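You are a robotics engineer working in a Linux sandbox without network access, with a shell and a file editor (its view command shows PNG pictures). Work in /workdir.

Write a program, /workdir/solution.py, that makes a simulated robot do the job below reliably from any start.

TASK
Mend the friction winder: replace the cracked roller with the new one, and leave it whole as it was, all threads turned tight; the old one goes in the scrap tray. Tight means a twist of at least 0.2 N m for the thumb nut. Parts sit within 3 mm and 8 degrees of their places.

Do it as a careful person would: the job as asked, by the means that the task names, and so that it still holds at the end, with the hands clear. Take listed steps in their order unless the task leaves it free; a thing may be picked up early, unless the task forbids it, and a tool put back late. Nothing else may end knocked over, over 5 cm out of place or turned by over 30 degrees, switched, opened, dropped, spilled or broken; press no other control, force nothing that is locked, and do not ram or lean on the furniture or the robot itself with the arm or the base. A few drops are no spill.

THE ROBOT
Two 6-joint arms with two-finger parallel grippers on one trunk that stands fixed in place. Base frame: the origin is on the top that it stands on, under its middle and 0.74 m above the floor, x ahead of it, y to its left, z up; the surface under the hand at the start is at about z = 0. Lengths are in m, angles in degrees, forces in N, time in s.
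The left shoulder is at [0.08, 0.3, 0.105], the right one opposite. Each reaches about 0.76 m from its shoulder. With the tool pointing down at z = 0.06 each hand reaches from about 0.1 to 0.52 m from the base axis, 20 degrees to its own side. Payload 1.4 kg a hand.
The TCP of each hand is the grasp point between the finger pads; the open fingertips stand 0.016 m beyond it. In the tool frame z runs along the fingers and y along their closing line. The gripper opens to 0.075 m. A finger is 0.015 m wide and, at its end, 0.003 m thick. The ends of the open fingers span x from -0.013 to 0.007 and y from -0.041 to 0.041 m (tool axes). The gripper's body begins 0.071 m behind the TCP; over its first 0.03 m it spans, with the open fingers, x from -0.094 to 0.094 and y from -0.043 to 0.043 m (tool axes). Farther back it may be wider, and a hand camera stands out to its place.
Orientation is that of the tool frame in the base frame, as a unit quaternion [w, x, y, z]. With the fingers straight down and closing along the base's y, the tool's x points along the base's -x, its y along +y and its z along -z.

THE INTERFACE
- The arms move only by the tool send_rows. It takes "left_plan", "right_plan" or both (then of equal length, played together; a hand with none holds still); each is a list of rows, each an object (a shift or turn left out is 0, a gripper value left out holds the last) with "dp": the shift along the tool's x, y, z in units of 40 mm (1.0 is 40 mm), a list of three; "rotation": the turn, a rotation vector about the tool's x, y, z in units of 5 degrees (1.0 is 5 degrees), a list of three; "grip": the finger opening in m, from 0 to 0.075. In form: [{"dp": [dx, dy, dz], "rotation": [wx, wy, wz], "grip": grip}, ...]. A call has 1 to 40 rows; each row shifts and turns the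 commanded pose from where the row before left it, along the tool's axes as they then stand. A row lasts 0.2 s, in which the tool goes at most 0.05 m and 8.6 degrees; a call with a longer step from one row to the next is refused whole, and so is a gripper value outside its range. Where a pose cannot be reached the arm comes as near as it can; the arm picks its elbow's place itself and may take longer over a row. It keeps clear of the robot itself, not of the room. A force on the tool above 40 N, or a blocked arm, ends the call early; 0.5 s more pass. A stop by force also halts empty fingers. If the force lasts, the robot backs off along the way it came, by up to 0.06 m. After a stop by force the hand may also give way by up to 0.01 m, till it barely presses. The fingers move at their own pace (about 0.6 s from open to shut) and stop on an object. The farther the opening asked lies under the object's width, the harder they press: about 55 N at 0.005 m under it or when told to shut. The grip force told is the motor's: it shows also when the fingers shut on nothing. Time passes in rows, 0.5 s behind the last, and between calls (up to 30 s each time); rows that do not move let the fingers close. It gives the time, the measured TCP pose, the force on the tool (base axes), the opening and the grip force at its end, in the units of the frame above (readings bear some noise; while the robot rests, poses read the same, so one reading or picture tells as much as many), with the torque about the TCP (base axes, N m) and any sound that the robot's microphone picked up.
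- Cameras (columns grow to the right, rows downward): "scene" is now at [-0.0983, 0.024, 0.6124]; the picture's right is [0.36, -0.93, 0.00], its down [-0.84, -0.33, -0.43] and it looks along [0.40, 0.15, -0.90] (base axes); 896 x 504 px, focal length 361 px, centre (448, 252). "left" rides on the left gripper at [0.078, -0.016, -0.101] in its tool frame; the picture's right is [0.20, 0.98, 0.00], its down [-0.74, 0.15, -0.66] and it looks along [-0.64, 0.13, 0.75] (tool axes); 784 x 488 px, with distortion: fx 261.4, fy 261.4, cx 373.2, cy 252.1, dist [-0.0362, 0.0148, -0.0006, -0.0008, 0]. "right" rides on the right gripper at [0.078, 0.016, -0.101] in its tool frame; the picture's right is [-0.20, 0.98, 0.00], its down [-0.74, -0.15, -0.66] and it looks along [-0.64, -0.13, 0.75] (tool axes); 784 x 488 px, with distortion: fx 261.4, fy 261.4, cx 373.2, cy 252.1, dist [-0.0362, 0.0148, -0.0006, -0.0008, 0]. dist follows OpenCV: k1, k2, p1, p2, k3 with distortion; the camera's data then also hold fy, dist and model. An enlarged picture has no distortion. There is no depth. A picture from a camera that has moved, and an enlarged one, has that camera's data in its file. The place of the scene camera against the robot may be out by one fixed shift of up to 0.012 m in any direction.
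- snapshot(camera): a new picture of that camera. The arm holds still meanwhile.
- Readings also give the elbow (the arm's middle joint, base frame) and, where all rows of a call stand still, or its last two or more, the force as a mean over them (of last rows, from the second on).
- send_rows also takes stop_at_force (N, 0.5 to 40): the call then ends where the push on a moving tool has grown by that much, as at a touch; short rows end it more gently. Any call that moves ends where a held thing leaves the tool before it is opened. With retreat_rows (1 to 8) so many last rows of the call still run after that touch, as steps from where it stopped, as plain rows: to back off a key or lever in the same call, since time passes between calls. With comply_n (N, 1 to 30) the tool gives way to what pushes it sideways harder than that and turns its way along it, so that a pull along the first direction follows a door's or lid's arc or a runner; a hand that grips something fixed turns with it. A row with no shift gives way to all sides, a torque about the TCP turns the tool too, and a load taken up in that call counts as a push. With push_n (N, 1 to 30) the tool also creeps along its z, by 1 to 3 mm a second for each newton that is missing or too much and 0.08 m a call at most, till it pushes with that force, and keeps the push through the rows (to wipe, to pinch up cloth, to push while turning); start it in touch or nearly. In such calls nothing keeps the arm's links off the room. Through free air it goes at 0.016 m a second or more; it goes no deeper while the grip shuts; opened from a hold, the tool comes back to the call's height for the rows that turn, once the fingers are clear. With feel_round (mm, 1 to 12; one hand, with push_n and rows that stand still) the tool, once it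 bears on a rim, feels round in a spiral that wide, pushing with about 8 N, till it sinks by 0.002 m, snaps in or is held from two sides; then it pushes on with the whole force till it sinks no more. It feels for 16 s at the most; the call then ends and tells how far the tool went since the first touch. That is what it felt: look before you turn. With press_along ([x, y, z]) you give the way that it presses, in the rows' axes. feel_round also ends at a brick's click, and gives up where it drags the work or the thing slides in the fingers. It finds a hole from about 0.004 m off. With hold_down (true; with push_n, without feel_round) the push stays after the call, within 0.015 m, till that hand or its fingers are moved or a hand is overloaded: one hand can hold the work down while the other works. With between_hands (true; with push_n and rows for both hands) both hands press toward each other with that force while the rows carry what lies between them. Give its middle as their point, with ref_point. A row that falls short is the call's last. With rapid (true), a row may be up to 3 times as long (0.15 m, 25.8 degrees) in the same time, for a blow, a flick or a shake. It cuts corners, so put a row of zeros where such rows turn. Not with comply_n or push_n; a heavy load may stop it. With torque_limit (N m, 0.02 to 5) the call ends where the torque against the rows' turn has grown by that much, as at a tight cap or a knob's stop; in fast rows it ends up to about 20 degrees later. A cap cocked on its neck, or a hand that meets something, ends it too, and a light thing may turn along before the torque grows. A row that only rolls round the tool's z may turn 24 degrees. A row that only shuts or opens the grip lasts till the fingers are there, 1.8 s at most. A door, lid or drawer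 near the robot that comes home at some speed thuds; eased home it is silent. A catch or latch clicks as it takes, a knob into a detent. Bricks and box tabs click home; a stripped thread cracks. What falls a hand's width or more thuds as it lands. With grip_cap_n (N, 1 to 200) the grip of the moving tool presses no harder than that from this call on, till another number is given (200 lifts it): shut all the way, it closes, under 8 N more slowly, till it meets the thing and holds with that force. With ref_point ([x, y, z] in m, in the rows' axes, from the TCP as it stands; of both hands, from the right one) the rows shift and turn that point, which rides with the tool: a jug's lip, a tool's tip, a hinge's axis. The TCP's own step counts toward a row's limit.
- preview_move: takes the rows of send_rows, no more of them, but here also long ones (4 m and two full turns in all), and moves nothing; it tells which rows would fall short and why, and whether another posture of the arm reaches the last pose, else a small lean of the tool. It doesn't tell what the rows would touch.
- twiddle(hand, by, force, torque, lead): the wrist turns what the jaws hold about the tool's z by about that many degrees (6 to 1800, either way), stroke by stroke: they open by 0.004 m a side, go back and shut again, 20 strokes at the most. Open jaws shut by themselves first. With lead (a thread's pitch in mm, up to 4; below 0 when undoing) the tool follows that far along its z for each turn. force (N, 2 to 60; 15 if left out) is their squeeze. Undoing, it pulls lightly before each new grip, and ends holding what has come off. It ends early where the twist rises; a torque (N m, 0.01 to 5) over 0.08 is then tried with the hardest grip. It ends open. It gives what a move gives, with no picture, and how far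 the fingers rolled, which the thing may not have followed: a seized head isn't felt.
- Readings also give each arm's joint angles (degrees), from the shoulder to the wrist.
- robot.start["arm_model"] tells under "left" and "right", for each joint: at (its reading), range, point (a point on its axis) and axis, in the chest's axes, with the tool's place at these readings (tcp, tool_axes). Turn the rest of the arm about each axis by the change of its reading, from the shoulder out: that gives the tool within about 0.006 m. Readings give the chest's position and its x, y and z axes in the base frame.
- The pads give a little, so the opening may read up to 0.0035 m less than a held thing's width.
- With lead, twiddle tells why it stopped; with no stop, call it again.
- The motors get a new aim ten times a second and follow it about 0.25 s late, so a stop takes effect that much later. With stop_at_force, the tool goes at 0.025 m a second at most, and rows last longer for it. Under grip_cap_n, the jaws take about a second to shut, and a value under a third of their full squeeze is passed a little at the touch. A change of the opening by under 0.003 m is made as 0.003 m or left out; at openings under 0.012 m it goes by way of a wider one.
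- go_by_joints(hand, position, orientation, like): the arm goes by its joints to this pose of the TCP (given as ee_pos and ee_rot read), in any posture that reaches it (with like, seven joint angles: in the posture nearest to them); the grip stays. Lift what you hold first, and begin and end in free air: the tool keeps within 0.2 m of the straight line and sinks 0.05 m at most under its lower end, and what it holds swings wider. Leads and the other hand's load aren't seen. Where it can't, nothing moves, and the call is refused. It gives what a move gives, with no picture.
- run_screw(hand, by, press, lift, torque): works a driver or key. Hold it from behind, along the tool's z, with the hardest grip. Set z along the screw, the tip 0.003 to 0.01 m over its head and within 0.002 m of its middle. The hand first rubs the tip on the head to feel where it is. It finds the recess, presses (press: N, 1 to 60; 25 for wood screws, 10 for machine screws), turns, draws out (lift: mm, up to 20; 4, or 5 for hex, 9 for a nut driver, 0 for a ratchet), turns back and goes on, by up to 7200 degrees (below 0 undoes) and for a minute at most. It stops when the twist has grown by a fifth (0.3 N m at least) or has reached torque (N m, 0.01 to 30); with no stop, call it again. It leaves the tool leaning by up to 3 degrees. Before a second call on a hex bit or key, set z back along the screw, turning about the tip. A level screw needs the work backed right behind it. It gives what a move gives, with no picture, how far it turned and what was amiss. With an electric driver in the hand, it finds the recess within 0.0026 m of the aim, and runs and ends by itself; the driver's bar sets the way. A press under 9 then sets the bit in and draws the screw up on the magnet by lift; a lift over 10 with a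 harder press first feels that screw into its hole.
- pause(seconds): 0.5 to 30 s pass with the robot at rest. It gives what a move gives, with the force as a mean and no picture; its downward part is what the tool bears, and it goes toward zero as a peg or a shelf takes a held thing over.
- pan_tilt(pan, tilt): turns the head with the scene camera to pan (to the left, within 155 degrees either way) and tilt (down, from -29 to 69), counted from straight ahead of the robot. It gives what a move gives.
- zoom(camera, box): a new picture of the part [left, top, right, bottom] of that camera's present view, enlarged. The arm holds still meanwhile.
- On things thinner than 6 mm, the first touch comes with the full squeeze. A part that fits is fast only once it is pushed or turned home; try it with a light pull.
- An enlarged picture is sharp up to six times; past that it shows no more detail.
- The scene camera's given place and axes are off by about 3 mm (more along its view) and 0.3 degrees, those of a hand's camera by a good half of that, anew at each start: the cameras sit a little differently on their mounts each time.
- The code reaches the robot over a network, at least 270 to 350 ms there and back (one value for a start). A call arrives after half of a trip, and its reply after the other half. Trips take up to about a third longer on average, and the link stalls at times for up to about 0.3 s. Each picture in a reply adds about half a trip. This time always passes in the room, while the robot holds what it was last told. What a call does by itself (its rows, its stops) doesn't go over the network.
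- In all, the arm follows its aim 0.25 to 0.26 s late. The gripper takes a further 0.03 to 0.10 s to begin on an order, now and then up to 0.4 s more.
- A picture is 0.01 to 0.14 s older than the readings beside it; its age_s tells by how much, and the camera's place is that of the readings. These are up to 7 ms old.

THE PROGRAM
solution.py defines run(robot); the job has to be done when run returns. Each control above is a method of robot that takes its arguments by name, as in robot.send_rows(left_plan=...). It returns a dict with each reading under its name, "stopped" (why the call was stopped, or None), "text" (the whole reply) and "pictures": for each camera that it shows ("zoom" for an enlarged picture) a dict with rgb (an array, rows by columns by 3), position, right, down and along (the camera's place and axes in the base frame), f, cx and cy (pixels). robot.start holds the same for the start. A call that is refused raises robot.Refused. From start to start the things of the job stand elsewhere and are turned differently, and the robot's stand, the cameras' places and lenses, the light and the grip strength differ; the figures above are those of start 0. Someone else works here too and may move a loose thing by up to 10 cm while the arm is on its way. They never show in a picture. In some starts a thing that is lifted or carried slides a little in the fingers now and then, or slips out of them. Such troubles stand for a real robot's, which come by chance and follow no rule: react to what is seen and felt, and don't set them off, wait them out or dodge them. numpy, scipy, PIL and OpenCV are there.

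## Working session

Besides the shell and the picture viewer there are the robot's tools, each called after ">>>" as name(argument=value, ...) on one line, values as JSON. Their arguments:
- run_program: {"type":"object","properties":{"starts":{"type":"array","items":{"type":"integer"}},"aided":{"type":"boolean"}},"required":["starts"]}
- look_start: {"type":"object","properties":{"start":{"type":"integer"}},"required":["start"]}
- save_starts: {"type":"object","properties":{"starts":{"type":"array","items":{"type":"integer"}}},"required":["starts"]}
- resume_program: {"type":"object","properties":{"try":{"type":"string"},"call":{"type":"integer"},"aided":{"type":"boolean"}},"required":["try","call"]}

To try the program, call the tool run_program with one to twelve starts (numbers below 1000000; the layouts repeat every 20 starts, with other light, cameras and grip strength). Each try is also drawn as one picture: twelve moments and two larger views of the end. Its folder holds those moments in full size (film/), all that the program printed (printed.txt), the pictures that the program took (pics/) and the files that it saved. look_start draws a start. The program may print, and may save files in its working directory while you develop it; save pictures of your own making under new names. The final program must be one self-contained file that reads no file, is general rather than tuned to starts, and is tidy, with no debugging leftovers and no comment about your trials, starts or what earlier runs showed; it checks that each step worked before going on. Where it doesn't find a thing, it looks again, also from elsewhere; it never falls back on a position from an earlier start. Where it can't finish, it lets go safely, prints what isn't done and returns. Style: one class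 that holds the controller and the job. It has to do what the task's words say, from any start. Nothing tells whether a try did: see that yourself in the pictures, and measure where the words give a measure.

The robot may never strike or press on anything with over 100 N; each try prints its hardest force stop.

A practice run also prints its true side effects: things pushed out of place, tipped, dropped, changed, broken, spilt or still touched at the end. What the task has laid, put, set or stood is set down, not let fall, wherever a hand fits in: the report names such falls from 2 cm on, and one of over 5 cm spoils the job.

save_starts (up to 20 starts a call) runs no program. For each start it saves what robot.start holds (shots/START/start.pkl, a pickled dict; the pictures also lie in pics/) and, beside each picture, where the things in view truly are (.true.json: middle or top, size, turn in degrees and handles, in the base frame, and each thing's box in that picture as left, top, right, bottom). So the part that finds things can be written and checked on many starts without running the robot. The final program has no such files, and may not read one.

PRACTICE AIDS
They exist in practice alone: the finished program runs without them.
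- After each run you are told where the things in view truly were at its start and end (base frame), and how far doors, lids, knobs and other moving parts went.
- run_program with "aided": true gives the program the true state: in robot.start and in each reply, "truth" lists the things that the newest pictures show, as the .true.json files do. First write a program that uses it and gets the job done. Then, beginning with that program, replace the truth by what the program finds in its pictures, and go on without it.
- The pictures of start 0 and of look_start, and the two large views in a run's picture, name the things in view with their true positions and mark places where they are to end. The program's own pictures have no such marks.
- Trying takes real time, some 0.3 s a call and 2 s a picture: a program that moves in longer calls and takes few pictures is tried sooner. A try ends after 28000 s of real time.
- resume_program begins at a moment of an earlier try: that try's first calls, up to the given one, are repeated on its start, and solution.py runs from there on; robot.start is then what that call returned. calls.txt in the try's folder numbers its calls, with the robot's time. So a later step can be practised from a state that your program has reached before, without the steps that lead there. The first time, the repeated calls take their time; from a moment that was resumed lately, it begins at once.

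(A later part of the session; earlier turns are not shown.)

View /tmp/s.png

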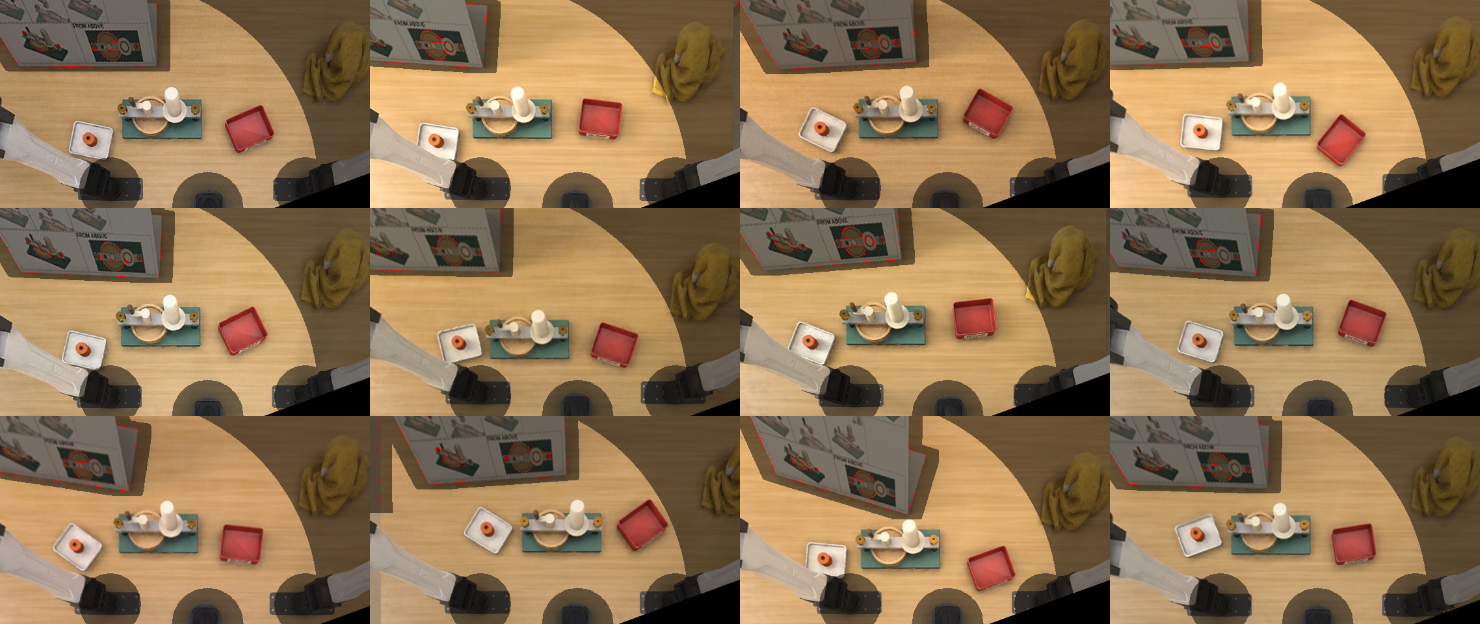

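>>> run_program(starts=[3,9,13,19], aided=true)

```text
start 3: the program ran to its end; ended at 2356 s after 1094 calls; force stops 0; side effects: none; picture: runs/042_start3/film.png
truly, at the start (base frame, m): drive wheel middle [0.22, 0.17, 0.04], turned -90.0 degrees; new roller middle [0.212, 0.363, 0.015], turned -103.0 degrees; bridge bar middle [0.22, 0.14, 0.044], turned -90.0 degrees; thumb nut middle [0.22, 0.242, 0.056], turned -90.0 degrees; thumb nut middle [0.22, 0.038, 0.056], turned -90.0 degrees; winder crank middle [0.22, 0.184, 0.077], turned -90.0 degrees; yarn cone middle [0.22, 0.096, 0.086], turned -90.0 degrees; winder scrap top [0.217, -0.115, 0.004], turned -98.0 degrees; yellow t-shirt middle [0.378, -0.386, 0.032], its own corners (two of the hem, then the upper outer ends) [[0.299, -0.39, 0.001], [0.371, -0.382, 0.001], [0.427, -0.484, 0.001], [0.323, -0.309, 0.001]], the middle of its top edge [0.462, -0.408, 0.005], 20% lying open; leaflet middle [0.53, 0.299, 0.133], turned -96.0 degrees; spares tray middle [0.212, 0.363, 0.006], turned -103.0 degrees; winder base middle [0.22, 0.14, 0.032], turned -90.0 degrees; scrap tray middle [0.217, -0.115, 0.014], turned -98.0 degrees; mini skein middle [0.81, -0.3, 0.037], turned -70.0 degrees
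truly, at the end (base frame, m): drive wheel middle [0.221, 0.168, 0.04], turned -86.0 degrees; bridge bar middle [0.221, 0.138, 0.044], turned -90.0 degrees; thumb nut middle [0.22, 0.24, 0.056], turned 38.0 degrees; thumb nut middle [0.222, 0.036, 0.056], turned 29.0 degrees; winder crank middle [0.221, 0.182, 0.077], turned -91.0 degrees; yarn cone middle [0.222, 0.094, 0.086], turned 154.0 degrees; cracked roller middle [0.222, -0.13, 0.022], turned -161.0 degrees; winder scrap top [0.217, -0.115, 0.004], turned -98.0 degrees; spares tray middle [0.212, 0.363, 0.006], turned -103.0 degrees; yellow t-shirt middle [0.378, -0.386, 0.032], its own corners (two of the hem, then the upper outer ends) [[0.299, -0.39, 0.001], [0.371, -0.382, 0.001], [0.427, -0.484, 0.001], [0.323, -0.309, 0.001]], the middle of its top edge [0.462, -0.408, 0.005], 20% lying open; winder base middle [0.221, 0.138, 0.032], turned -89.0 degrees; scrap tray middle [0.217, -0.115, 0.014], turned -98.0 degrees
The winder is mended.

start 9: the program ran to its end; ended at 4812 s after 1972 calls; force stops 0; side effects: none; picture: runs/042_start9/film.png
truly, at the start (base frame, m): drive wheel middle [0.22, 0.17, 0.04], turned -90.0 degrees; new roller middle [0.208, 0.363, 0.015], turned -78.0 degrees; bridge bar middle [0.22, 0.14, 0.044], turned -90.0 degrees; thumb nut middle [0.22, 0.242, 0.056], turned -90.0 degrees; thumb nut middle [0.22, 0.038, 0.056], turned -90.0 degrees; winder crank middle [0.22, 0.184, 0.077], turned -90.0 degrees; yarn cone middle [0.22, 0.096, 0.086], turned -90.0 degrees; winder scrap top [0.207, -0.133, 0.004], turned -123.0 degrees; yellow t-shirt middle [0.378, -0.386, 0.032], its own corners (two of the hem, then the upper outer ends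) [[0.299, -0.39, 0.001], [0.371, -0.382, 0.001], [0.427, -0.484, 0.001], [0.323, -0.309, 0.001]], the middle of its top edge [0.462, -0.408, 0.005], 20% lying open; leaflet middle [0.514, 0.424, 0.133], turned -94.0 degrees; spares tray middle [0.208, 0.363, 0.006], turned -78.0 degrees; winder base middle [0.22, 0.14, 0.032], turned -90.0 degrees; scrap tray middle [0.207, -0.133, 0.014], turned -123.0 degrees; yarn guide middle [0.737, 0.292, 0.224], slid to -0.0 (shut 0.0, open 0.012); mini skein middle [0.81, -0.3, 0.037], turned -70.0 degrees
truly, at the end (base frame, m): drive wheel middle [0.221, 0.17, 0.04], turned -92.0 degrees; new roller middle [0.22, 0.097, 0.025], turned 131.0 degrees; bridge bar middle [0.221, 0.14, 0.044], turned -91.0 degrees; thumb nut middle [0.222, 0.242, 0.056], turned 153.0 degrees; thumb nut middle [0.22, 0.038, 0.056], turned 112.0 degrees; winder crank middle [0.345, 0.282, 0.011], turned -61.0 degrees; yarn cone middle [0.364, 0.1, 0.037], turned -31.0 degrees; cracked roller middle [0.206, -0.133, 0.022], turned -160.0 degrees; winder scrap top [0.206, -0.134, 0.004], turned -122.0 degrees; spares tray middle [0.208, 0.363, 0.006], turned -77.0 degrees; yellow t-shirt middle [0.378, -0.386, 0.032], its own corners (two of the hem, then the upper outer ends) [[0.299, -0.39, 0.001], [0.371, -0.382, 0.001], [0.427, -0.484, 0.001], [0.323, -0.309, 0.001]], the middle of its top edge [0.462, -0.408, 0.005], 20% lying open; winder base middle [0.221, 0.14, 0.032], turned -90.0 degrees; leaflet middle [0.552, 0.422, 0.133], turned -89.0 degrees
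truly, parts that move: yarn guide slides from 0 (shut) to 12 (open) mm: -0 at the start, -0 to -0 on the way, -0 at the end
Giving up, as the same step failed again and again. Not done: fit the crank, fit the cone

start 13: the program ran to its end; ended at 3953 s after 1633 calls; force stops 0; side effects: none; picture: runs/042_start13/film.png
truly, at the start (base frame, m): drive wheel middle [0.27, 0.17, 0.04], turned -90.0 degrees; new roller middle [0.228, 0.384, 0.015], turned -126.0 degrees; bridge bar middle [0.27, 0.14, 0.044], turned -90.0 degrees; thumb nut middle [0.27, 0.242, 0.056], turned -90.0 degrees; thumb nut middle [0.27, 0.038, 0.056], turned -90.0 degrees; winder crank middle [0.27, 0.184, 0.077], turned -90.0 degrees; yarn cone middle [0.27, 0.096, 0.086], turned -90.0 degrees; winder scrap top [0.233, -0.109, 0.004], turned -96.0 degrees; yellow t-shirt middle [0.428, -0.386, 0.032], its own corners (two of the hem, then the upper outer ends) [[0.349, -0.39, 0.001], [0.421, -0.382, 0.001], [0.477, -0.484, 0.001], [0.373, -0.309, 0.001]], the middle of its top edge [0.512, -0.408, 0.005], 20% lying open; leaflet middle [0.528, 0.425, 0.133], turned -98.0 degrees; spares tray middle [0.228, 0.384, 0.006], turned -126.0 degrees; winder base middle [0.27, 0.14, 0.032], turned -90.0 degrees; scrap tray middle [0.233, -0.109, 0.014], turned -96.0 degrees; yarn guide middle [0.787, 0.292, 0.224], slid to -0.0 (shut 0.0, open 0.012)
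truly, at the end (base frame, m): drive wheel middle [0.269, 0.169, 0.04], turned -89.0 degrees; new roller middle [0.27, 0.096, 0.025], turned 104.0 degrees; bridge bar middle [0.269, 0.139, 0.044], turned -89.0 degrees; thumb nut middle [0.267, 0.241, 0.056], turned 174.0 degrees; thumb nut middle [0.271, 0.037, 0.056], turned 124.0 degrees; winder crank middle [0.269, 0.183, 0.077], turned -90.0 degrees; yarn cone middle [0.126, 0.184, 0.025], turned 178.0 degrees; cracked roller middle [0.238, -0.12, 0.015], turned 95.0 degrees; winder scrap top [0.233, -0.114, 0.004], turned -99.0 degrees; spares tray middle [0.227, 0.385, 0.006], turned -126.0 degrees; yellow t-shirt middle [0.428, -0.386, 0.032], its own corners (two of the hem, then the upper outer ends) [[0.349, -0.39, 0.001], [0.421, -0.382, 0.001], [0.477, -0.484, 0.001], [0.373, -0.309, 0.001]], the middle of its top edge [0.512, -0.408, 0.005], 20% lying open; winder base middle [0.269, 0.139, 0.032], turned -89.0 degrees
truly, parts that move: yarn guide slides from 0 (shut) to 12 (open) mm: -0 at the start, -0 to -0 on the way, -0 at the end
Giving up, as the same step failed again and again. Not done: fit the cone

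start 19: the program ran to its end; ended at 1258 s after 588 calls; force stops 0; side effects: none; picture: runs/042_start19/film.png
truly, at the start (base frame, m): drive wheel middle [0.27, 0.17, 0.04], turned -90.0 degrees; new roller middle [0.205, 0.35, 0.015], turned -99.0 degrees; bridge bar middle [0.27, 0.14, 0.044], turned -90.0 degrees; thumb nut middle [0.27, 0.242, 0.056], turned -90.0 degrees; thumb nut middle [0.27, 0.038, 0.056], turned -90.0 degrees; winder crank middle [0.27, 0.184, 0.077], turned -90.0 degrees; yarn cone middle [0.27, 0.096, 0.086], turned -90.0 degrees; cracked roller middle [0.27, 0.097, 0.025], turned -90.0 degrees; winder scrap top [0.265, -0.1, 0.004], turned -127.0 degrees; yellow t-shirt middle [0.428, -0.386, 0.032], its own corners (two of the hem, then the upper outer ends) [[0.349, -0.39, 0.001], [0.421, -0.382, 0.001], [0.477, -0.484, 0.001], [0.373, -0.309, 0.001]], the middle of its top edge [0.512, -0.408, 0.005], 20% lying open; leaflet middle [0.559, 0.429, 0.133], turned -79.0 degrees; winder base middle [0.27, 0.14, 0.032], turned -90.0 degrees; spares tray middle [0.205, 0.35, 0.006], turned -99.0 degrees; scrap tray middle [0.265, -0.1, 0.014], turned -127.0 degrees
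truly, at the end (base frame, m): drive wheel middle [0.27, 0.17, 0.04], turned -90.0 degrees; new roller middle [0.27, 0.096, 0.025], turned 126.0 degrees; bridge bar middle [0.348, 0.151, 0.004], turned -91.0 degrees; thumb nut middle [0.289, 0.308, 0.008], turned 9.0 degrees; thumb nut middle [0.198, -0.027, 0.011], turned 52.0 degrees; winder crank middle [0.437, 0.186, 0.022], turned 83.0 degrees; yarn cone middle [0.151, 0.1, 0.037], turned -120.0 degrees; cracked roller middle [0.271, -0.108, 0.015], turned -53.0 degrees; winder scrap top [0.266, -0.103, 0.004], turned -128.0 degrees; spares tray middle [0.205, 0.35, 0.006], turned -99.0 degrees; yellow t-shirt middle [0.428, -0.386, 0.032], its own corners (two of the hem, then the upper outer ends) [[0.349, -0.39, 0.001], [0.421, -0.382, 0.001], [0.477, -0.484, 0.001], [0.373, -0.309, 0.001]], the middle of its top edge [0.512, -0.408, 0.005], 20% lying open; leaflet middle [0.559, 0.429, 0.133], turned -79.0 degrees; winder base middle [0.27, 0.14, 0.032], turned -90.0 degrees
Giving up, as the same step failed again and again. Not done: fit the bar, fit the cone-end nut, fit the crank-end nut, fit the crank, fit the cone
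```

```bash
cd /workdir && python3 dev/ev.py 042 | cut -c1-700; wc -l src/*.py
```

```text
===== runs/042_start13
ok on cracked roller :: id v64 m1.28 s0.88 [ 24 -165 10] l0/180 e1 6 downs
ok on new roller :: id v79 m0.43 s0.44 [ -37 -195 23 ] l72/0 e441 0 downs
ok on bar :: id v108 m1.41 s0.99 [ 71 272 5] l1/0 e3 0 downs
ok on cone-end nut :: id v127 m1.10 s0.62 [ -55 -114 22] l0/0 e0 0 downs
ok on crank-end nut :: id v156 m1.12 s0.71 [ 2 195 11] l28/27 e1 0 downs
ok on crank :: id v186 m0.97 s0.69 [107 18 11] l90/90 e0 20 downs
FAILED on cone :: 1901:INJECT cone [-117.  -33.  134.]; id v377 m1.36 s0.89 [-142 48 24] l104/104 e1; 1926:!the hand can't get at the cone; 1934:!the hand can't get at the cone; 1942:!the hand can't get at the cone; 1950:!the hand can't get at the cone; 1958:!the hand can't get at the cone; 1966:!the hand can't get at the cone; 1974:!the hand can't get at the cone; 1982:!the hand can't get at the cone; 1990:!the hand can't get at the cone; 1998:!the hand can't get at the cone; 2006:!the hand can't get at the cone
===== runs/042_start19
ok off cone-end nut :: id v54 m1.14 s0.68 [ -19 -153 11] l90/90 e2 4 downs
ok on cracked roller :: id v75 m1.19 s0.82 [ 7 -73 24] l0/0 e1 2 downs
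ok on new roller :: id v91 m1.34 s0.95 [-66 211 16] l0/0 e2 2 downs
FAILED on bar :: 632:INJECT bar [ 75.   4. 106.]; id v130 m1.24 s0.85 [78 10 4] l0/0 e1; 657:!the hand can't get at the bar; 665:!the hand can't get at the bar; 673:!the hand can't get at the bar; 681:!the hand can't get at the bar; 689:!the hand can't get at the bar; 697:!the hand can't get at the bar; 705:!the hand can't get at the bar; 713:!the hand can't get at the bar; 721:!the hand can't get at the bar; 729:!the hand can't get at the bar; 737:!the hand can't get at the bar
===== runs/042_start3
ok off crank :: id v20 m0.89 s0.60 [85 74 11] l88/90 e2 2 downs
ok on cracked roller :: id v70 m1.24 s0.85 [ 80 -31 4] l0/0 e1 4 downs
ok on new roller :: id v103 m1.34 s0.95 [ -5 225 14] l0/0 e0 0 downs
ok on bar :: id v128 m1.37 s0.94 [121 217 5] l1/0 e2 0 downs
ok on cone-end nut :: id v144 m1.26 s0.77 [ -81 -153 9] l0/0 e2 0 downs
ok on crank-end nut :: id v181 m1.01 s0.53 [ 74 166 11 ] l1/0 e3 0 downs
ok on crank :: id v208 m1.25 s0.93 [140 59 12] l90/90 e3 0 downs
ok on cone :: id v234 m1.23 s0.96 [-110 -123 24] l104/104 e2 3 downs
===== runs/042_start9
ok off cone :: id v15 m1.47 s0.98 [ 164 -147 26] l104/104 e2 1 downs
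ok off bar :: id v70 m1.23 s0.82 [-37 -20 30] l8/8 e1 4 downs
ok on cracked roller :: id v84 m1.29 s0.82 [ -22 -180 18] l90/90 e1 1 downs
ok on new roller :: id v100 m1.36 s0.96 [-12 222 14] l1/0 e0 0 downs
ok on bar :: id v125 m1.21 s0.86 [28 38 37] l8/173 e1 0 downs
ok on cone-end nut :: id v141 m1.15 s0.67 [ 10 -158 9] l0/0 e2 0 downs
ok on crank-end nut :: id v169 m1.27 s0.79 [ 28 156 9] l180/180 e2 1 downs
FAILED on crank :: 1064:INJECT crank [101.  50. 113.]; id v205 m1.11 s0.83 [143 76 12] l90/90 e2; down; id v213 m1.23 s0.94 [121 142 13 ] l90/90 e2; 1130:!the left hand was held up: it met something; down; id v222 m1.18 s0.92 [130 156 12] l90/90 e2; down; id v230 m1.20 s0.91 [124 146 13 ] l90/90 e2; down; id v238 m1.14 s0.88 [124 144 13 ] l90/90 e3; down; id v246 m1.21 s0.90 [119 146 13] l90/90 e2; down; id v254 m1.19 s0.94 [125 139 12] l90/90 e2; 1290:!the crank can't be righted; down; id v263 m1.13 s0.86 [121 126 12] l89/90 e2; 1332:!the left hand was held up: stopped in row 4 (left hand): the ar; down; id v274 m1.21 s0.94 [124 142 12] l90/90 e2; down; id v282 m1.10 s0.85 [125 137 12] l89/
  366 src/a_geom.py
   86 src/b_parts.py
  121 src/c_ctl.py
  160 src/d_move.py
  234 src/e_see.py
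  494 src/f_job.py
  100 src/z_dev.py
 1561 total
```

```bash
cd /workdir && cat src/f_job.py
```

```text
    # ------------------------------------------------------------ taking hold and letting go

    @staticmethod
    def grasp_of(hold, spin, tilt=0):
        """A tool pose in the part's axes that has the fingertips at the hold's contact point."""
        return hold.axes @ downward((0, 0, 0), spin, hold.tilt + tilt) @ pose((0, 0, -PAD))

    @staticmethod
    def seats(part):
        """The poses in which the part may sit on the winder."""
        turns = range(0, 360, 15) if len(part.holds[0].spins) > 2 else [0]
        return [part.seat @ pose(turn=(0, 0, angle)) for angle in turns]

    @staticmethod
    def handy(part, hold, in_hand):
        """Whether the part, held so, can be put on the winder."""
        return (hold is part.holds[0] and 180 - lean(in_hand) < part.slant
                and norm(place(in_hand, hold.contact) - (0, 0, PAD)) < 8)

    def askew(self, tool):
        """How far the hand is turned away from the arm's own direction."""
        return abs(wrapped(heading(tool) - self.bearing(tool)))

    def misses(self, tool):
        """How often the way to about this pose has ended in a mishap."""
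        changes = [offset(tool, failed) for failed in self.failed]
        return sum(norm(change[:3]) < 30 and norm(change[3:]) < 18 for change in changes)

    def grasps(self, part):
        """The ways to take the part as it lies, the handiest first, each as its cost, its hold and the tool's pose."""
        found, itself = [], cKDTree(part.shape.cloud)
        asides = [0] if self.on_peg(part) else [0, 5, -5]
        for rank, hold in enumerate(part.holds):
            for spin, tilt in product(hold.spins, range(-180, 180, 10)):
                grasp = self.grasp_of(hold, spin, tilt)
                tool = part.pose @ grasp
                if (lean(tool) > 133 and abs(tool[2, 1]) < 0.55
                        and self.gap(itself, place(grasp, gripper_shape(round(hold.width + OPENING)).cloud)) > 3):
                    cost = hold.cost + rank / 10 + (tilt / 60) ** 2 + (not self.handy(part, hold, inv(grasp)))
                    cost += 2 * self.misses(tool) + self.askew(tool) / 1e4
                    found += [(cost + abs(aside) / 10, hold, grasp @ pose((0, aside, 0))) for aside in asides]
        return sorted(found, key=first)

    def choose_grasp(self, part, goals):
        """The handiest grasp that leaves the hand room, both where the part is and at one of the goals."""
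        obstacles, best = self.obstacles(part), (-np.inf, None, None)
        for cost, hold, grasp in self.grasps(part):
            if best[0] >= 1 - cost:
                break
            merit = self.ease(part.pose @ grasp, hold, obstacles, part.rise + 10 if self.on_peg(part) else 15)
            if goals and merit > max(SNUG, best[0] + cost) and self.handy(part, hold, inv(grasp)):
                merit = min(merit, self.choose_goal(hold, inv(grasp), goals, obstacles, part.rise + 10)[0])
            if merit > SNUG:
                best = max(best, (merit - cost, hold, grasp), key=first)
        if best[1] is None:
            raise RuntimeError(f"the hand can't get at the {part.name}")
        part.hold = best[1]
        return best[2]

    def choose_goal(self, hold, in_hand, goals, obstacles, rise):
        """The ease and the pose of the goal at which the hand, holding a part so, is best off."""
        best = -np.inf, None
        for goal in sorted(goals, key=lambda goal: self.askew(goal @ inv(in_hand))):
            tool = goal @ inv(in_hand)
            best = max(best, (self.ease(tool, hold, obstacles, rise) - 0.3 * self.misses(tool), goal), key=first)
            if best[0] >= 1:
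                break
        return best

    def yaw(self):
        """The tool's heading, within half a turn of the arm's."""
        tool = self.true_pose()
        return self.bearing(tool) + wrapped(heading(tool) - self.bearing(tool))

    def hover(self, part, tool):
        """The tool's pose raised till the fingertips are above the part."""
        return self.lifted(tool, max(tool[2, 3] + 25, place(part.pose, part.shape.corners)[:, 2].max() + 28))

    def reach_for(self, part, grasp):
        """Puts the open fingers round the part."""
        self.bound_for = part.pose @ grasp
        self.travel(self.hover(part, self.bound_for), part.hold.width + OPENING)
        if self.on_peg(part):
            self.check_winder()
        else:
            self.take_bearings()
        if part.state != "seated" and not self.locate(part) and part.state != "found again":
            part.state = "lost"
            raise RuntimeError(f"the {part.name} isn't where it was")
        self.move(self.hover(part, part.pose @ grasp), raised(part.pose @ grasp, 8), stride=12.0)
        self.settle(part.pose @ grasp, 1.0)

    def close_on(self, part):
        self.grip(0)
        if abs(self.hand.width - part.hold.width) > 4:
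            self.grip(part.hold.width + OPENING)
            part.state = "lost"
            raise RuntimeError(f"the fingers didn't get the {part.name}")
        part.in_hand = inv(self.true_pose()) @ part.pose
        part.in_hand[1, 3] -= place(part.in_hand, part.hold.contact)[1]
        part.state, self.held = "held", part

    def let_go(self):
        """Takes the strain off the held part and opens the fingers."""
        part, tool = self.held, self.true_pose()
        part.pose, part.state, self.held = tool @ part.in_hand, "loose", None
        self.strain(tool)
        self.grip(part.hold.width + OPENING)

    def back_off(self, part):
        self.move(raised(self.true_pose(), 12), self.hover(part, self.true_pose()), stride=12.0)

    def lower(self, target, push=5.5):
        """Lets the tool down to target till it presses by push (mm of lag). Returns how far short it stays."""
        aim = self.true_pose()[2, 3] - target[2, 3]
        while aim > -push - 3 and self.lag()[2] > -push:
            aim -= 4
            self.strain(raised(target, aim), stride=2.0)
        return self.true_pose()[2, 3] - target[2, 3]

    def feel(self, tool):
        """Taps the held part round about on what it stands on till it sinks. Returns the tool's goal from there."""
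        top = self.true_pose()[2, 3]
        for tap in range(1, 17):
            aside = (0.5 + 0.7 * np.sqrt(tap)) * np.array([np.cos(2.4 * tap), np.sin(2.4 * tap)])
            aim = nudged(tool, np.r_[aside, top - tool[2, 3], 0, 0, 1.5 * np.sin(1.7 * tap)])
            here = self.true_pose()
            self.strain(raised(here, top + 4 - here[2, 3]), raised(aim, 4), raised(aim, -7), stride=5.0)
            here = self.true_pose()
            if here[2, 3] < top - 2:
                return nudged(tool, offset(tool, here) * (1, 1, 0, 0, 0, 1))
            top = max(top, here[2, 3])
        return None

    def press_home(self):
        """Pushes the held part down on its peg till it has snapped home, or harder than any such fit takes."""
        tool = self.true_pose()
        for depth in range(8, 75, 4):
            snapped = "snap" in self.told
            if self.strain(raised(tool, -depth), stride=2.5) or snapped or self.hand.push > 29:
                break
        self.strain(raised(tool, self.true_pose()[2, 3] - tool[2, 3]))

    def draw_off(self, part):
        """Draws the held part straight up till it is clear of its peg."""
        seated = upright(part.seat[:3, 3], heading(self.true_pose() @ part.in_hand)) @ inv(part.in_hand)
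        aim = self.true_pose()[2, 3] - seated[2, 3]
        while self.true_pose()[2, 3] - seated[2, 3] < part.rise + 5:
            if self.lag()[2] > 34:
                self.strain(seated)
                raise RuntimeError(f"the {part.name} doesn't come off")
            aim += 5
            self.strain(raised(seated, aim), stride=2.5)
        self.move(self.true_pose())
        self.take_bearings()

    # ------------------------------------------------------------ the nuts

    def stroke_ends(self, nut):
        """The tool's least and greatest yaw between which it can turn the nut."""
        middle = 15 * round(self.bearing(nut.seat) / 15)
        ends = [middle, middle]
        for _ in range(6):
            for end, step in enumerate((-15, 15)):
                tool = upright(nut.seat[:3, 3]) @ self.grasp_of(nut.hold, ends[end] + step)
                if min(self.room(tool), self.room(raised(tool, nut.rise + 8))) > 1.5:
                    ends[end] += step
        if ends[1] - ends[0] < 45:
            raise RuntimeError(f"the {nut.name} is out of reach")
        return ends

    @staticmethod
    def winding(nut, tool, angle, step=8.0, lead=True):
        """The tool's poses as it turns by angle about the nut's stud, following the thread."""
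        axis = pose(nut.seat[:3, 3])
        return [axis @ upright((0, 0, lead * PITCH * turn / 360), turn) @ inv(axis) @ tool
                for turn in np.linspace(0, angle, 1 + int(np.ceil(abs(angle) / step)))[1:]]

    def comes_off(self):
        """Tries the held nut with a light pull; if it is fast, the hand goes back."""
        tool = self.true_pose()
        for aim in range(9, 22, 3):
            self.strain(raised(tool, aim))
            if self.true_pose()[2, 3] > tool[2, 3] + 3:
                return True
            if self.hand.push < -6.5:
                break
        self.strain(tool)
        return False

    def regrip(self, nut, yaw, height):
        """Opens, swings to this yaw well above the bar and takes the nut anew, which stands so high over its seat."""
        self.let_go()
        nut.pose = raised(nut.seat, height)
        tool = upright(nut.pose[:3, 3]) @ self.grasp_of(nut.hold, yaw)
        path = self.winding(nut, raised(tool, 10), self.yaw() - yaw, 15.0, False)[::-1] + [raised(tool, 7)]
        self.arrive(self.send([self.command_for(at) for at in path[:1] + path + [tool] * 2], rapid=True))
        self.check_winder()
        self.settle(tool, 1.1)
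        self.close_on(nut)

    def unscrew(self, nut):
        low, high = self.stroke_ends(nut)
        self.reach_for(nut, pose(turn=(0, 0, -heading(nut.pose))) @ self.grasp_of(nut.hold, low))
        self.close_on(nut)
        height = max(0.0, nut.pose[2, 3] - nut.seat[2, 3])
        for _ in range(int(12 * 360 / (high - low))):
            self.strain(*self.winding(nut, self.true_pose(), high - low))
            height = min(height + PITCH * (high - low) / 360, THREAD)
            if height > THREAD - 1.3 and self.comes_off():
                return
            self.regrip(nut, low, height)
        raise RuntimeError(f"the {nut.name} doesn't come off")

    def screw_on(self, nut):
        low, high = self.stroke_ends(nut)
        for attempt in range(5):
            tool = self.line_up(nut, upright(nut.seat[:3, 3], high - heading(inv(nut.in_hand))))
            if self.lower(tool) > THREAD + 1.3 or attempt % 2:
                self.feel(tool)
            self.strain(*self.winding(nut, raised(self.true_pose(), -5), low - high))
            if not self.comes_off():
                break
        else:
            raise RuntimeError(f"the {nut.name} doesn't take its thread")
        height, running = THREAD - PITCH * (high - low) / 360, []
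        for _ in range(int(12 * 360 / (high - low))):
            self.regrip(nut, high, height)
            if self.strain(*self.winding(nut, self.true_pose(), low - high), torque_limit=0.22):
                if self.tighten(nut, low, np.median(running or [0.05])):
                    return
            else:
                running.append(self.hand.twist)
            height = max(height - PITCH * (high - low) / 360, 0)
        raise RuntimeError(f"the {nut.name} doesn't come tight")

    def tighten(self, nut, low, running):
        """Turns the nut on in small steps, as far as yaw low, till its twist is well over what is asked."""
        firm = 0
        for tool in self.winding(nut, self.true_pose(), min(low - 5 - self.yaw(), -3), 2.5):
            self.strain(tool)
            firm += self.hand.twist - running > TWIST
            if firm == 2:
                return True
        return False

    # ------------------------------------------------------------ the steps

    def pick(self, part, goals=()):
        """Gets the part into the hand, off the winder or off the table."""
        if part.state == "lost":
            self.seek(part)
        if part is not self.held:
            on_peg = self.on_peg(part)
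            if on_peg and part.shape is NUT:
                self.unscrew(part)
            else:
                self.reach_for(part, self.choose_grasp(part, goals))
                self.close_on(part)
            if on_peg:
                self.draw_off(part)
            else:
                self.move(raised(self.true_pose(), 15), stride=8.0)
        self.check_grasp()

    @staticmethod
    def laid(part):
        """The held part's pose on the table: at rest, or as near to that as the hand can lean."""
        turn = swing((part.hold.rest @ inv(part.in_hand))[:3, 2], (0, 0, -1))
        at = pose(turn=turn * (1 - 38 / max(38, norm(turn)))) @ part.hold.rest
        fingers = place(at @ inv(part.in_hand), gripper_shape(round(part.hold.width + OPENING)).corners)
        return raised(at, -min(*place(at, part.shape.corners)[:, 2], *(fingers[:, 2] - 0.5)))

    def spots(self, part, obstacles):
        """Places of bare table, near the seat and within easy reach first, each with the poses that fit there."""
        points = TABLE[::7, ::7][self.bare[::7, ::7] > 24]
        turns = [upright((0, 0, 0), yaw) @ self.laid(part) for yaw in range(0, 360, 15)]
        outline = part.shape.cloud[::4]
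        awkward = (abs(norm(points[:, :2] - self.hand.points[0, :2], axis=1) - 295) - 85).clip(0)
        for point in points[np.argsort(norm(points - part.seat[:3, 3], axis=1) + 3 * awkward)]:
            poses = [pose(point) @ turn for turn in turns]
            poses = [at for at in poses if self.bare[cells(place(at, outline))].min() > 14]
            poses = [at for at in poses if self.gap(obstacles, place(at, outline)) > 28]
            if part.hold is not part.holds[0]:
                poses = [at for at in poses if self.within_reach(part.holds[0], at, obstacles)]
            if poses:
                yield poses

    def within_reach(self, hold, at, obstacles):
        """Whether the arm can take a part in this hold after it has been set down so, even if it shifts a little."""
        rest, hand = upright(at[:3, 3], heading(at)) @ hold.rest, gripper_shape(round(hold.width + OPENING)).cloud
        tools = [rest @ self.grasp_of(hold, spin) for spin in hold.spins]
        return any(self.gap(obstacles, place(tool, hand)) > 20 and self.room(tool) > 10 for tool in tools)

    def park(self, part):
        """Takes the part and sets it down on bare table."""
        self.pick(part)
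        obstacles, best = self.obstacles(), (SNUG, None)
        for tried, poses in enumerate(self.spots(part, obstacles), 1):
            best = max(best, self.choose_goal(part.hold, part.in_hand, poses, obstacles, 30), key=first)
            if best[0] > max(SNUG, 1 - tried / 200):
                break
        if best[1] is None:
            raise RuntimeError(f"there is no place to put the {part.name}")
        self.bound_for = best[1] @ inv(part.in_hand)
        self.travel(raised(self.bound_for, 16))
        self.check_grasp()
        self.set_down(part, best[1])

    def set_down(self, part, goal):
        """Lets the held part down till it stands, lets go and looks how it has come to lie."""
        self.move(raised(goal @ inv(part.in_hand), 9), stride=8.0)
        self.settle(raised(goal @ inv(part.in_hand), 7), 2.0)
        if self.lower(goal @ inv(part.in_hand), 4.0) > 8:
            self.bare[norm(TABLE[..., :2] - goal[:2, 3], axis=2) < 60] = 0
            raise RuntimeError(f"something lies where the {part.name} was to go")
        self.let_go()
        part.pose = raised(part.pose, goal[2, 3] - part.pose[2, 3])
        self.back_off(part)
        if lean(goal @ inv(part.hold.rest)) > 3 or not self.locate(part, (3, 3, 0.7, 1, 1, 3)):
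            self.spot(part, part.pose)

    def in_tray(self, part):
        return part is not self.held and np.abs(place(inv(self.tray.pose) @ part.pose, part.shape.middle)).max() < 48

    def scrap(self, roller):
        """Takes the cracked roller off its pin and lays it in the scrap tray."""
        if roller.state == "lost":
            self.seek(roller)
        if self.in_tray(roller):
            return
        self.pick(roller)
        tray = self.tray
        for height in (100, 75):
            self.travel(self.lifted(downward(tray.pose[:3, 3], self.bearing(tray.pose)), height))
            if not self.find_tray(tray, self.picture(self.hand.name)):
                tray.state = "lost"
                raise RuntimeError("the scrap tray isn't where it was")
        self.check_grasp()
        goal = self.lifted(downward(tray.pose[:3, 3], self.bearing(tray.pose)), 40) @ roller.in_hand
        goal[:2, 3] += tray.pose[:2, 3] - place(goal, roller.shape.middle)[:2]
        goal[2, 3] += TRAY_FLOOR - place(goal, roller.shape.corners)[:, 2].min()
        self.move(self.lifted(goal @ inv(roller.in_hand), 70))
        self.set_down(roller, goal)
        self.find_tray(tray, self.picture(self.hand.name))
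        if not self.in_tray(roller):
            raise RuntimeError("the cracked roller isn't in the scrap tray")

    def fetch(self, part):
        """Gets the part into the hand so that it can go on the winder, setting it down anew till it is righted."""
        for _ in range(5):
            self.pick(part, self.seats(part))
            if self.handy(part, part.hold, part.in_hand):
                return
            self.park(part)
        raise RuntimeError(f"the {part.name} can't be righted")

    def line_up(self, part, goal):
        """Brings the held part just over its peg. Returns the tool's pose that has it at goal."""
        self.travel(raised(goal @ inv(part.in_hand), part.rise + 9))
        self.check_winder()
        self.check_grasp()
        tool = goal @ inv(part.in_hand)
        self.settle(raised(tool, part.rise + 3), 0.6)
        return tool

    def put_on(self, part, goal, within):
        """Lowers the held part over its peg till it stands within so much of goal."""
        for _ in range(4):
            tool = self.line_up(part, goal)
            for _ in range(4):
                if self.lower(tool) < within:
                    return
                tool = self.feel(tool)
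                if tool is None:
                    break
            self.draw_off(part)
        raise RuntimeError(f"the {part.name} doesn't go on")

    def fit(self, part):
        """Puts the part in its place on the winder and makes it fast."""
        self.fetch(part)
        if part.shape is NUT:
            self.screw_on(part)
        else:
            goal = self.choose_goal(part.hold, part.in_hand, self.seats(part), self.obstacles(), part.rise + 10)[1]
            pushed = part.name in ("cone", "crank")
            self.put_on(part, goal, part.rise - 4 if pushed else 2.5)
            if pushed:
                self.press_home()
        self.let_go()
        self.back_off(part)
        self.take_bearings()
        part.pose = raised(part.seat, max(0, part.pose[2, 3] - part.seat[2, 3]))
        self.locate(part, (1, 1, 3, 1, 1, 3))
        if part.pose[2, 3] - part.seat[2, 3] > 2.5:
            raise RuntimeError(f"the {part.name} doesn't sit home")
        part.pose, part.state = part.seat, "seated"

    # ------------------------------------------------------------ the job

    def look_down(self, shift=(0, 60), turn=10):
        """Takes the hand to a place from which its camera sees the whole winder."""
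        at = pose(self.winder[:3, 3] + (*shift, 0))
        self.travel(self.lifted(downward(at[:3, 3], self.bearing(at) + turn), 170), None if self.held else 50)

    def get_oriented(self):
        """Finds the things with the scene camera, then learns the arm's errors from a few looks at the winder."""
        for _ in range(3):
            self.withdraw()
            self.survey()
            self.hand.doubt[6:12, 6:12] += np.diag(ERROR_SPREAD[6:12] ** 2)
            looks = 0
            for shift, turn in (((25, 110), -25), ((0, 60), 10), ((0, 0), -45)):
                self.look_down(shift, turn)
                if self.hand.mount is self.hand.stated_mount:
                    self.find_fingers()
                looks += self.take_bearings(rough=looks < 2)
            if looks >= 2:
                return
        raise RuntimeError("the hand's camera doesn't find the winder")

    def get_free(self):
        """Takes all strain off the hand and lifts it, aslant if need be. A part still on its peg is left there."""
        self.hand.command = self.hand.aim
        if self.held:
            self.held.pose = self.true_pose() @ self.held.in_hand
            if self.on_peg(self.held):
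                self.let_go()
        tool, obstacles, points = self.true_pose(), self.obstacles(), gripper_shape(round(self.hand.width)).cloud
        ends = [self.lifted(pose((x, y, 0)) @ tool, tool[2, 3] + 45) for x, y in product((0, 12, -12), repeat=2)]
        self.strain(raised(tool, 10), stride=12.0)
        for end in sorted(ends, key=lambda end: -min(6, self.gap(obstacles, place(end, points)))):
            if not self.strain(end, stride=12.0):
                break
        self.hand.command = self.hand.reading

    def recover(self):
        """Gets the hand free after a mishap and makes sure where the winder stands."""
        self.failed.append(self.bound_for)
        self.get_free()
        self.look_down()
        if self.tray.state == "lost" or not (self.take_bearings() or self.find_winder(self.hand.name) is not None):
            self.get_oriented()

    def persist(self, step, *parts, recover=None):
        """Does a step, beginning it anew after a mishap."""
        for _ in range(12):
            try:
                if self.upset:
                    (recover or self.recover)()
                    self.upset = False
                return step(*parts)
            except (RuntimeError, self.robot.Refused) as trouble:
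                print(f"Mishap: {trouble}.")
                self.upset = True
        raise RuntimeError("the same step failed again and again")

    def prepare(self):
        """Gets the right hand out of the way and finds the work. The search for the new roller begins at the winder."""
        self.hand = self.hands["right"]
        self.persist(self.withdraw, recover=self.get_free)
        self.hand = self.hands["left"]
        self.persist(self.get_oriented, recover=self.get_free)
        self.parts["new roller"].pose = self.winder

    def finish(self):
        """Sets down what the hand may still hold and takes it clear of the work."""
        if self.held:
            self.park(self.held)
        self.withdraw()

    def mend(self):
        """Takes the winder apart down to its roller, changes that, and builds it up again."""
        above = ["cone", "crank", "crank-end nut", "cone-end nut", "bar"]
        steps = ([("take off", self.park, name) for name in above] + [("scrap", self.scrap, "cracked roller")]
                 + [("fit", self.fit, name) for name in ["new roller"] + above[::-1]])
        try:
            self.prepare()
            while steps:
                _, step, name = steps[0]
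                self.persist(step, self.parts[name])
                del steps[0]
            print("The winder is mended.")
        except RuntimeError as trouble:
            print(f"Giving up, as {trouble}. Not done:", ", ".join(f"{verb} the {name}" for verb, _, name in steps))
        try:
            self.persist(self.finish, recover=self.get_free)
        except RuntimeError:
            print("Not done: take the hand clear of the work")


def run(robot):
    Mender(robot).mend()
```

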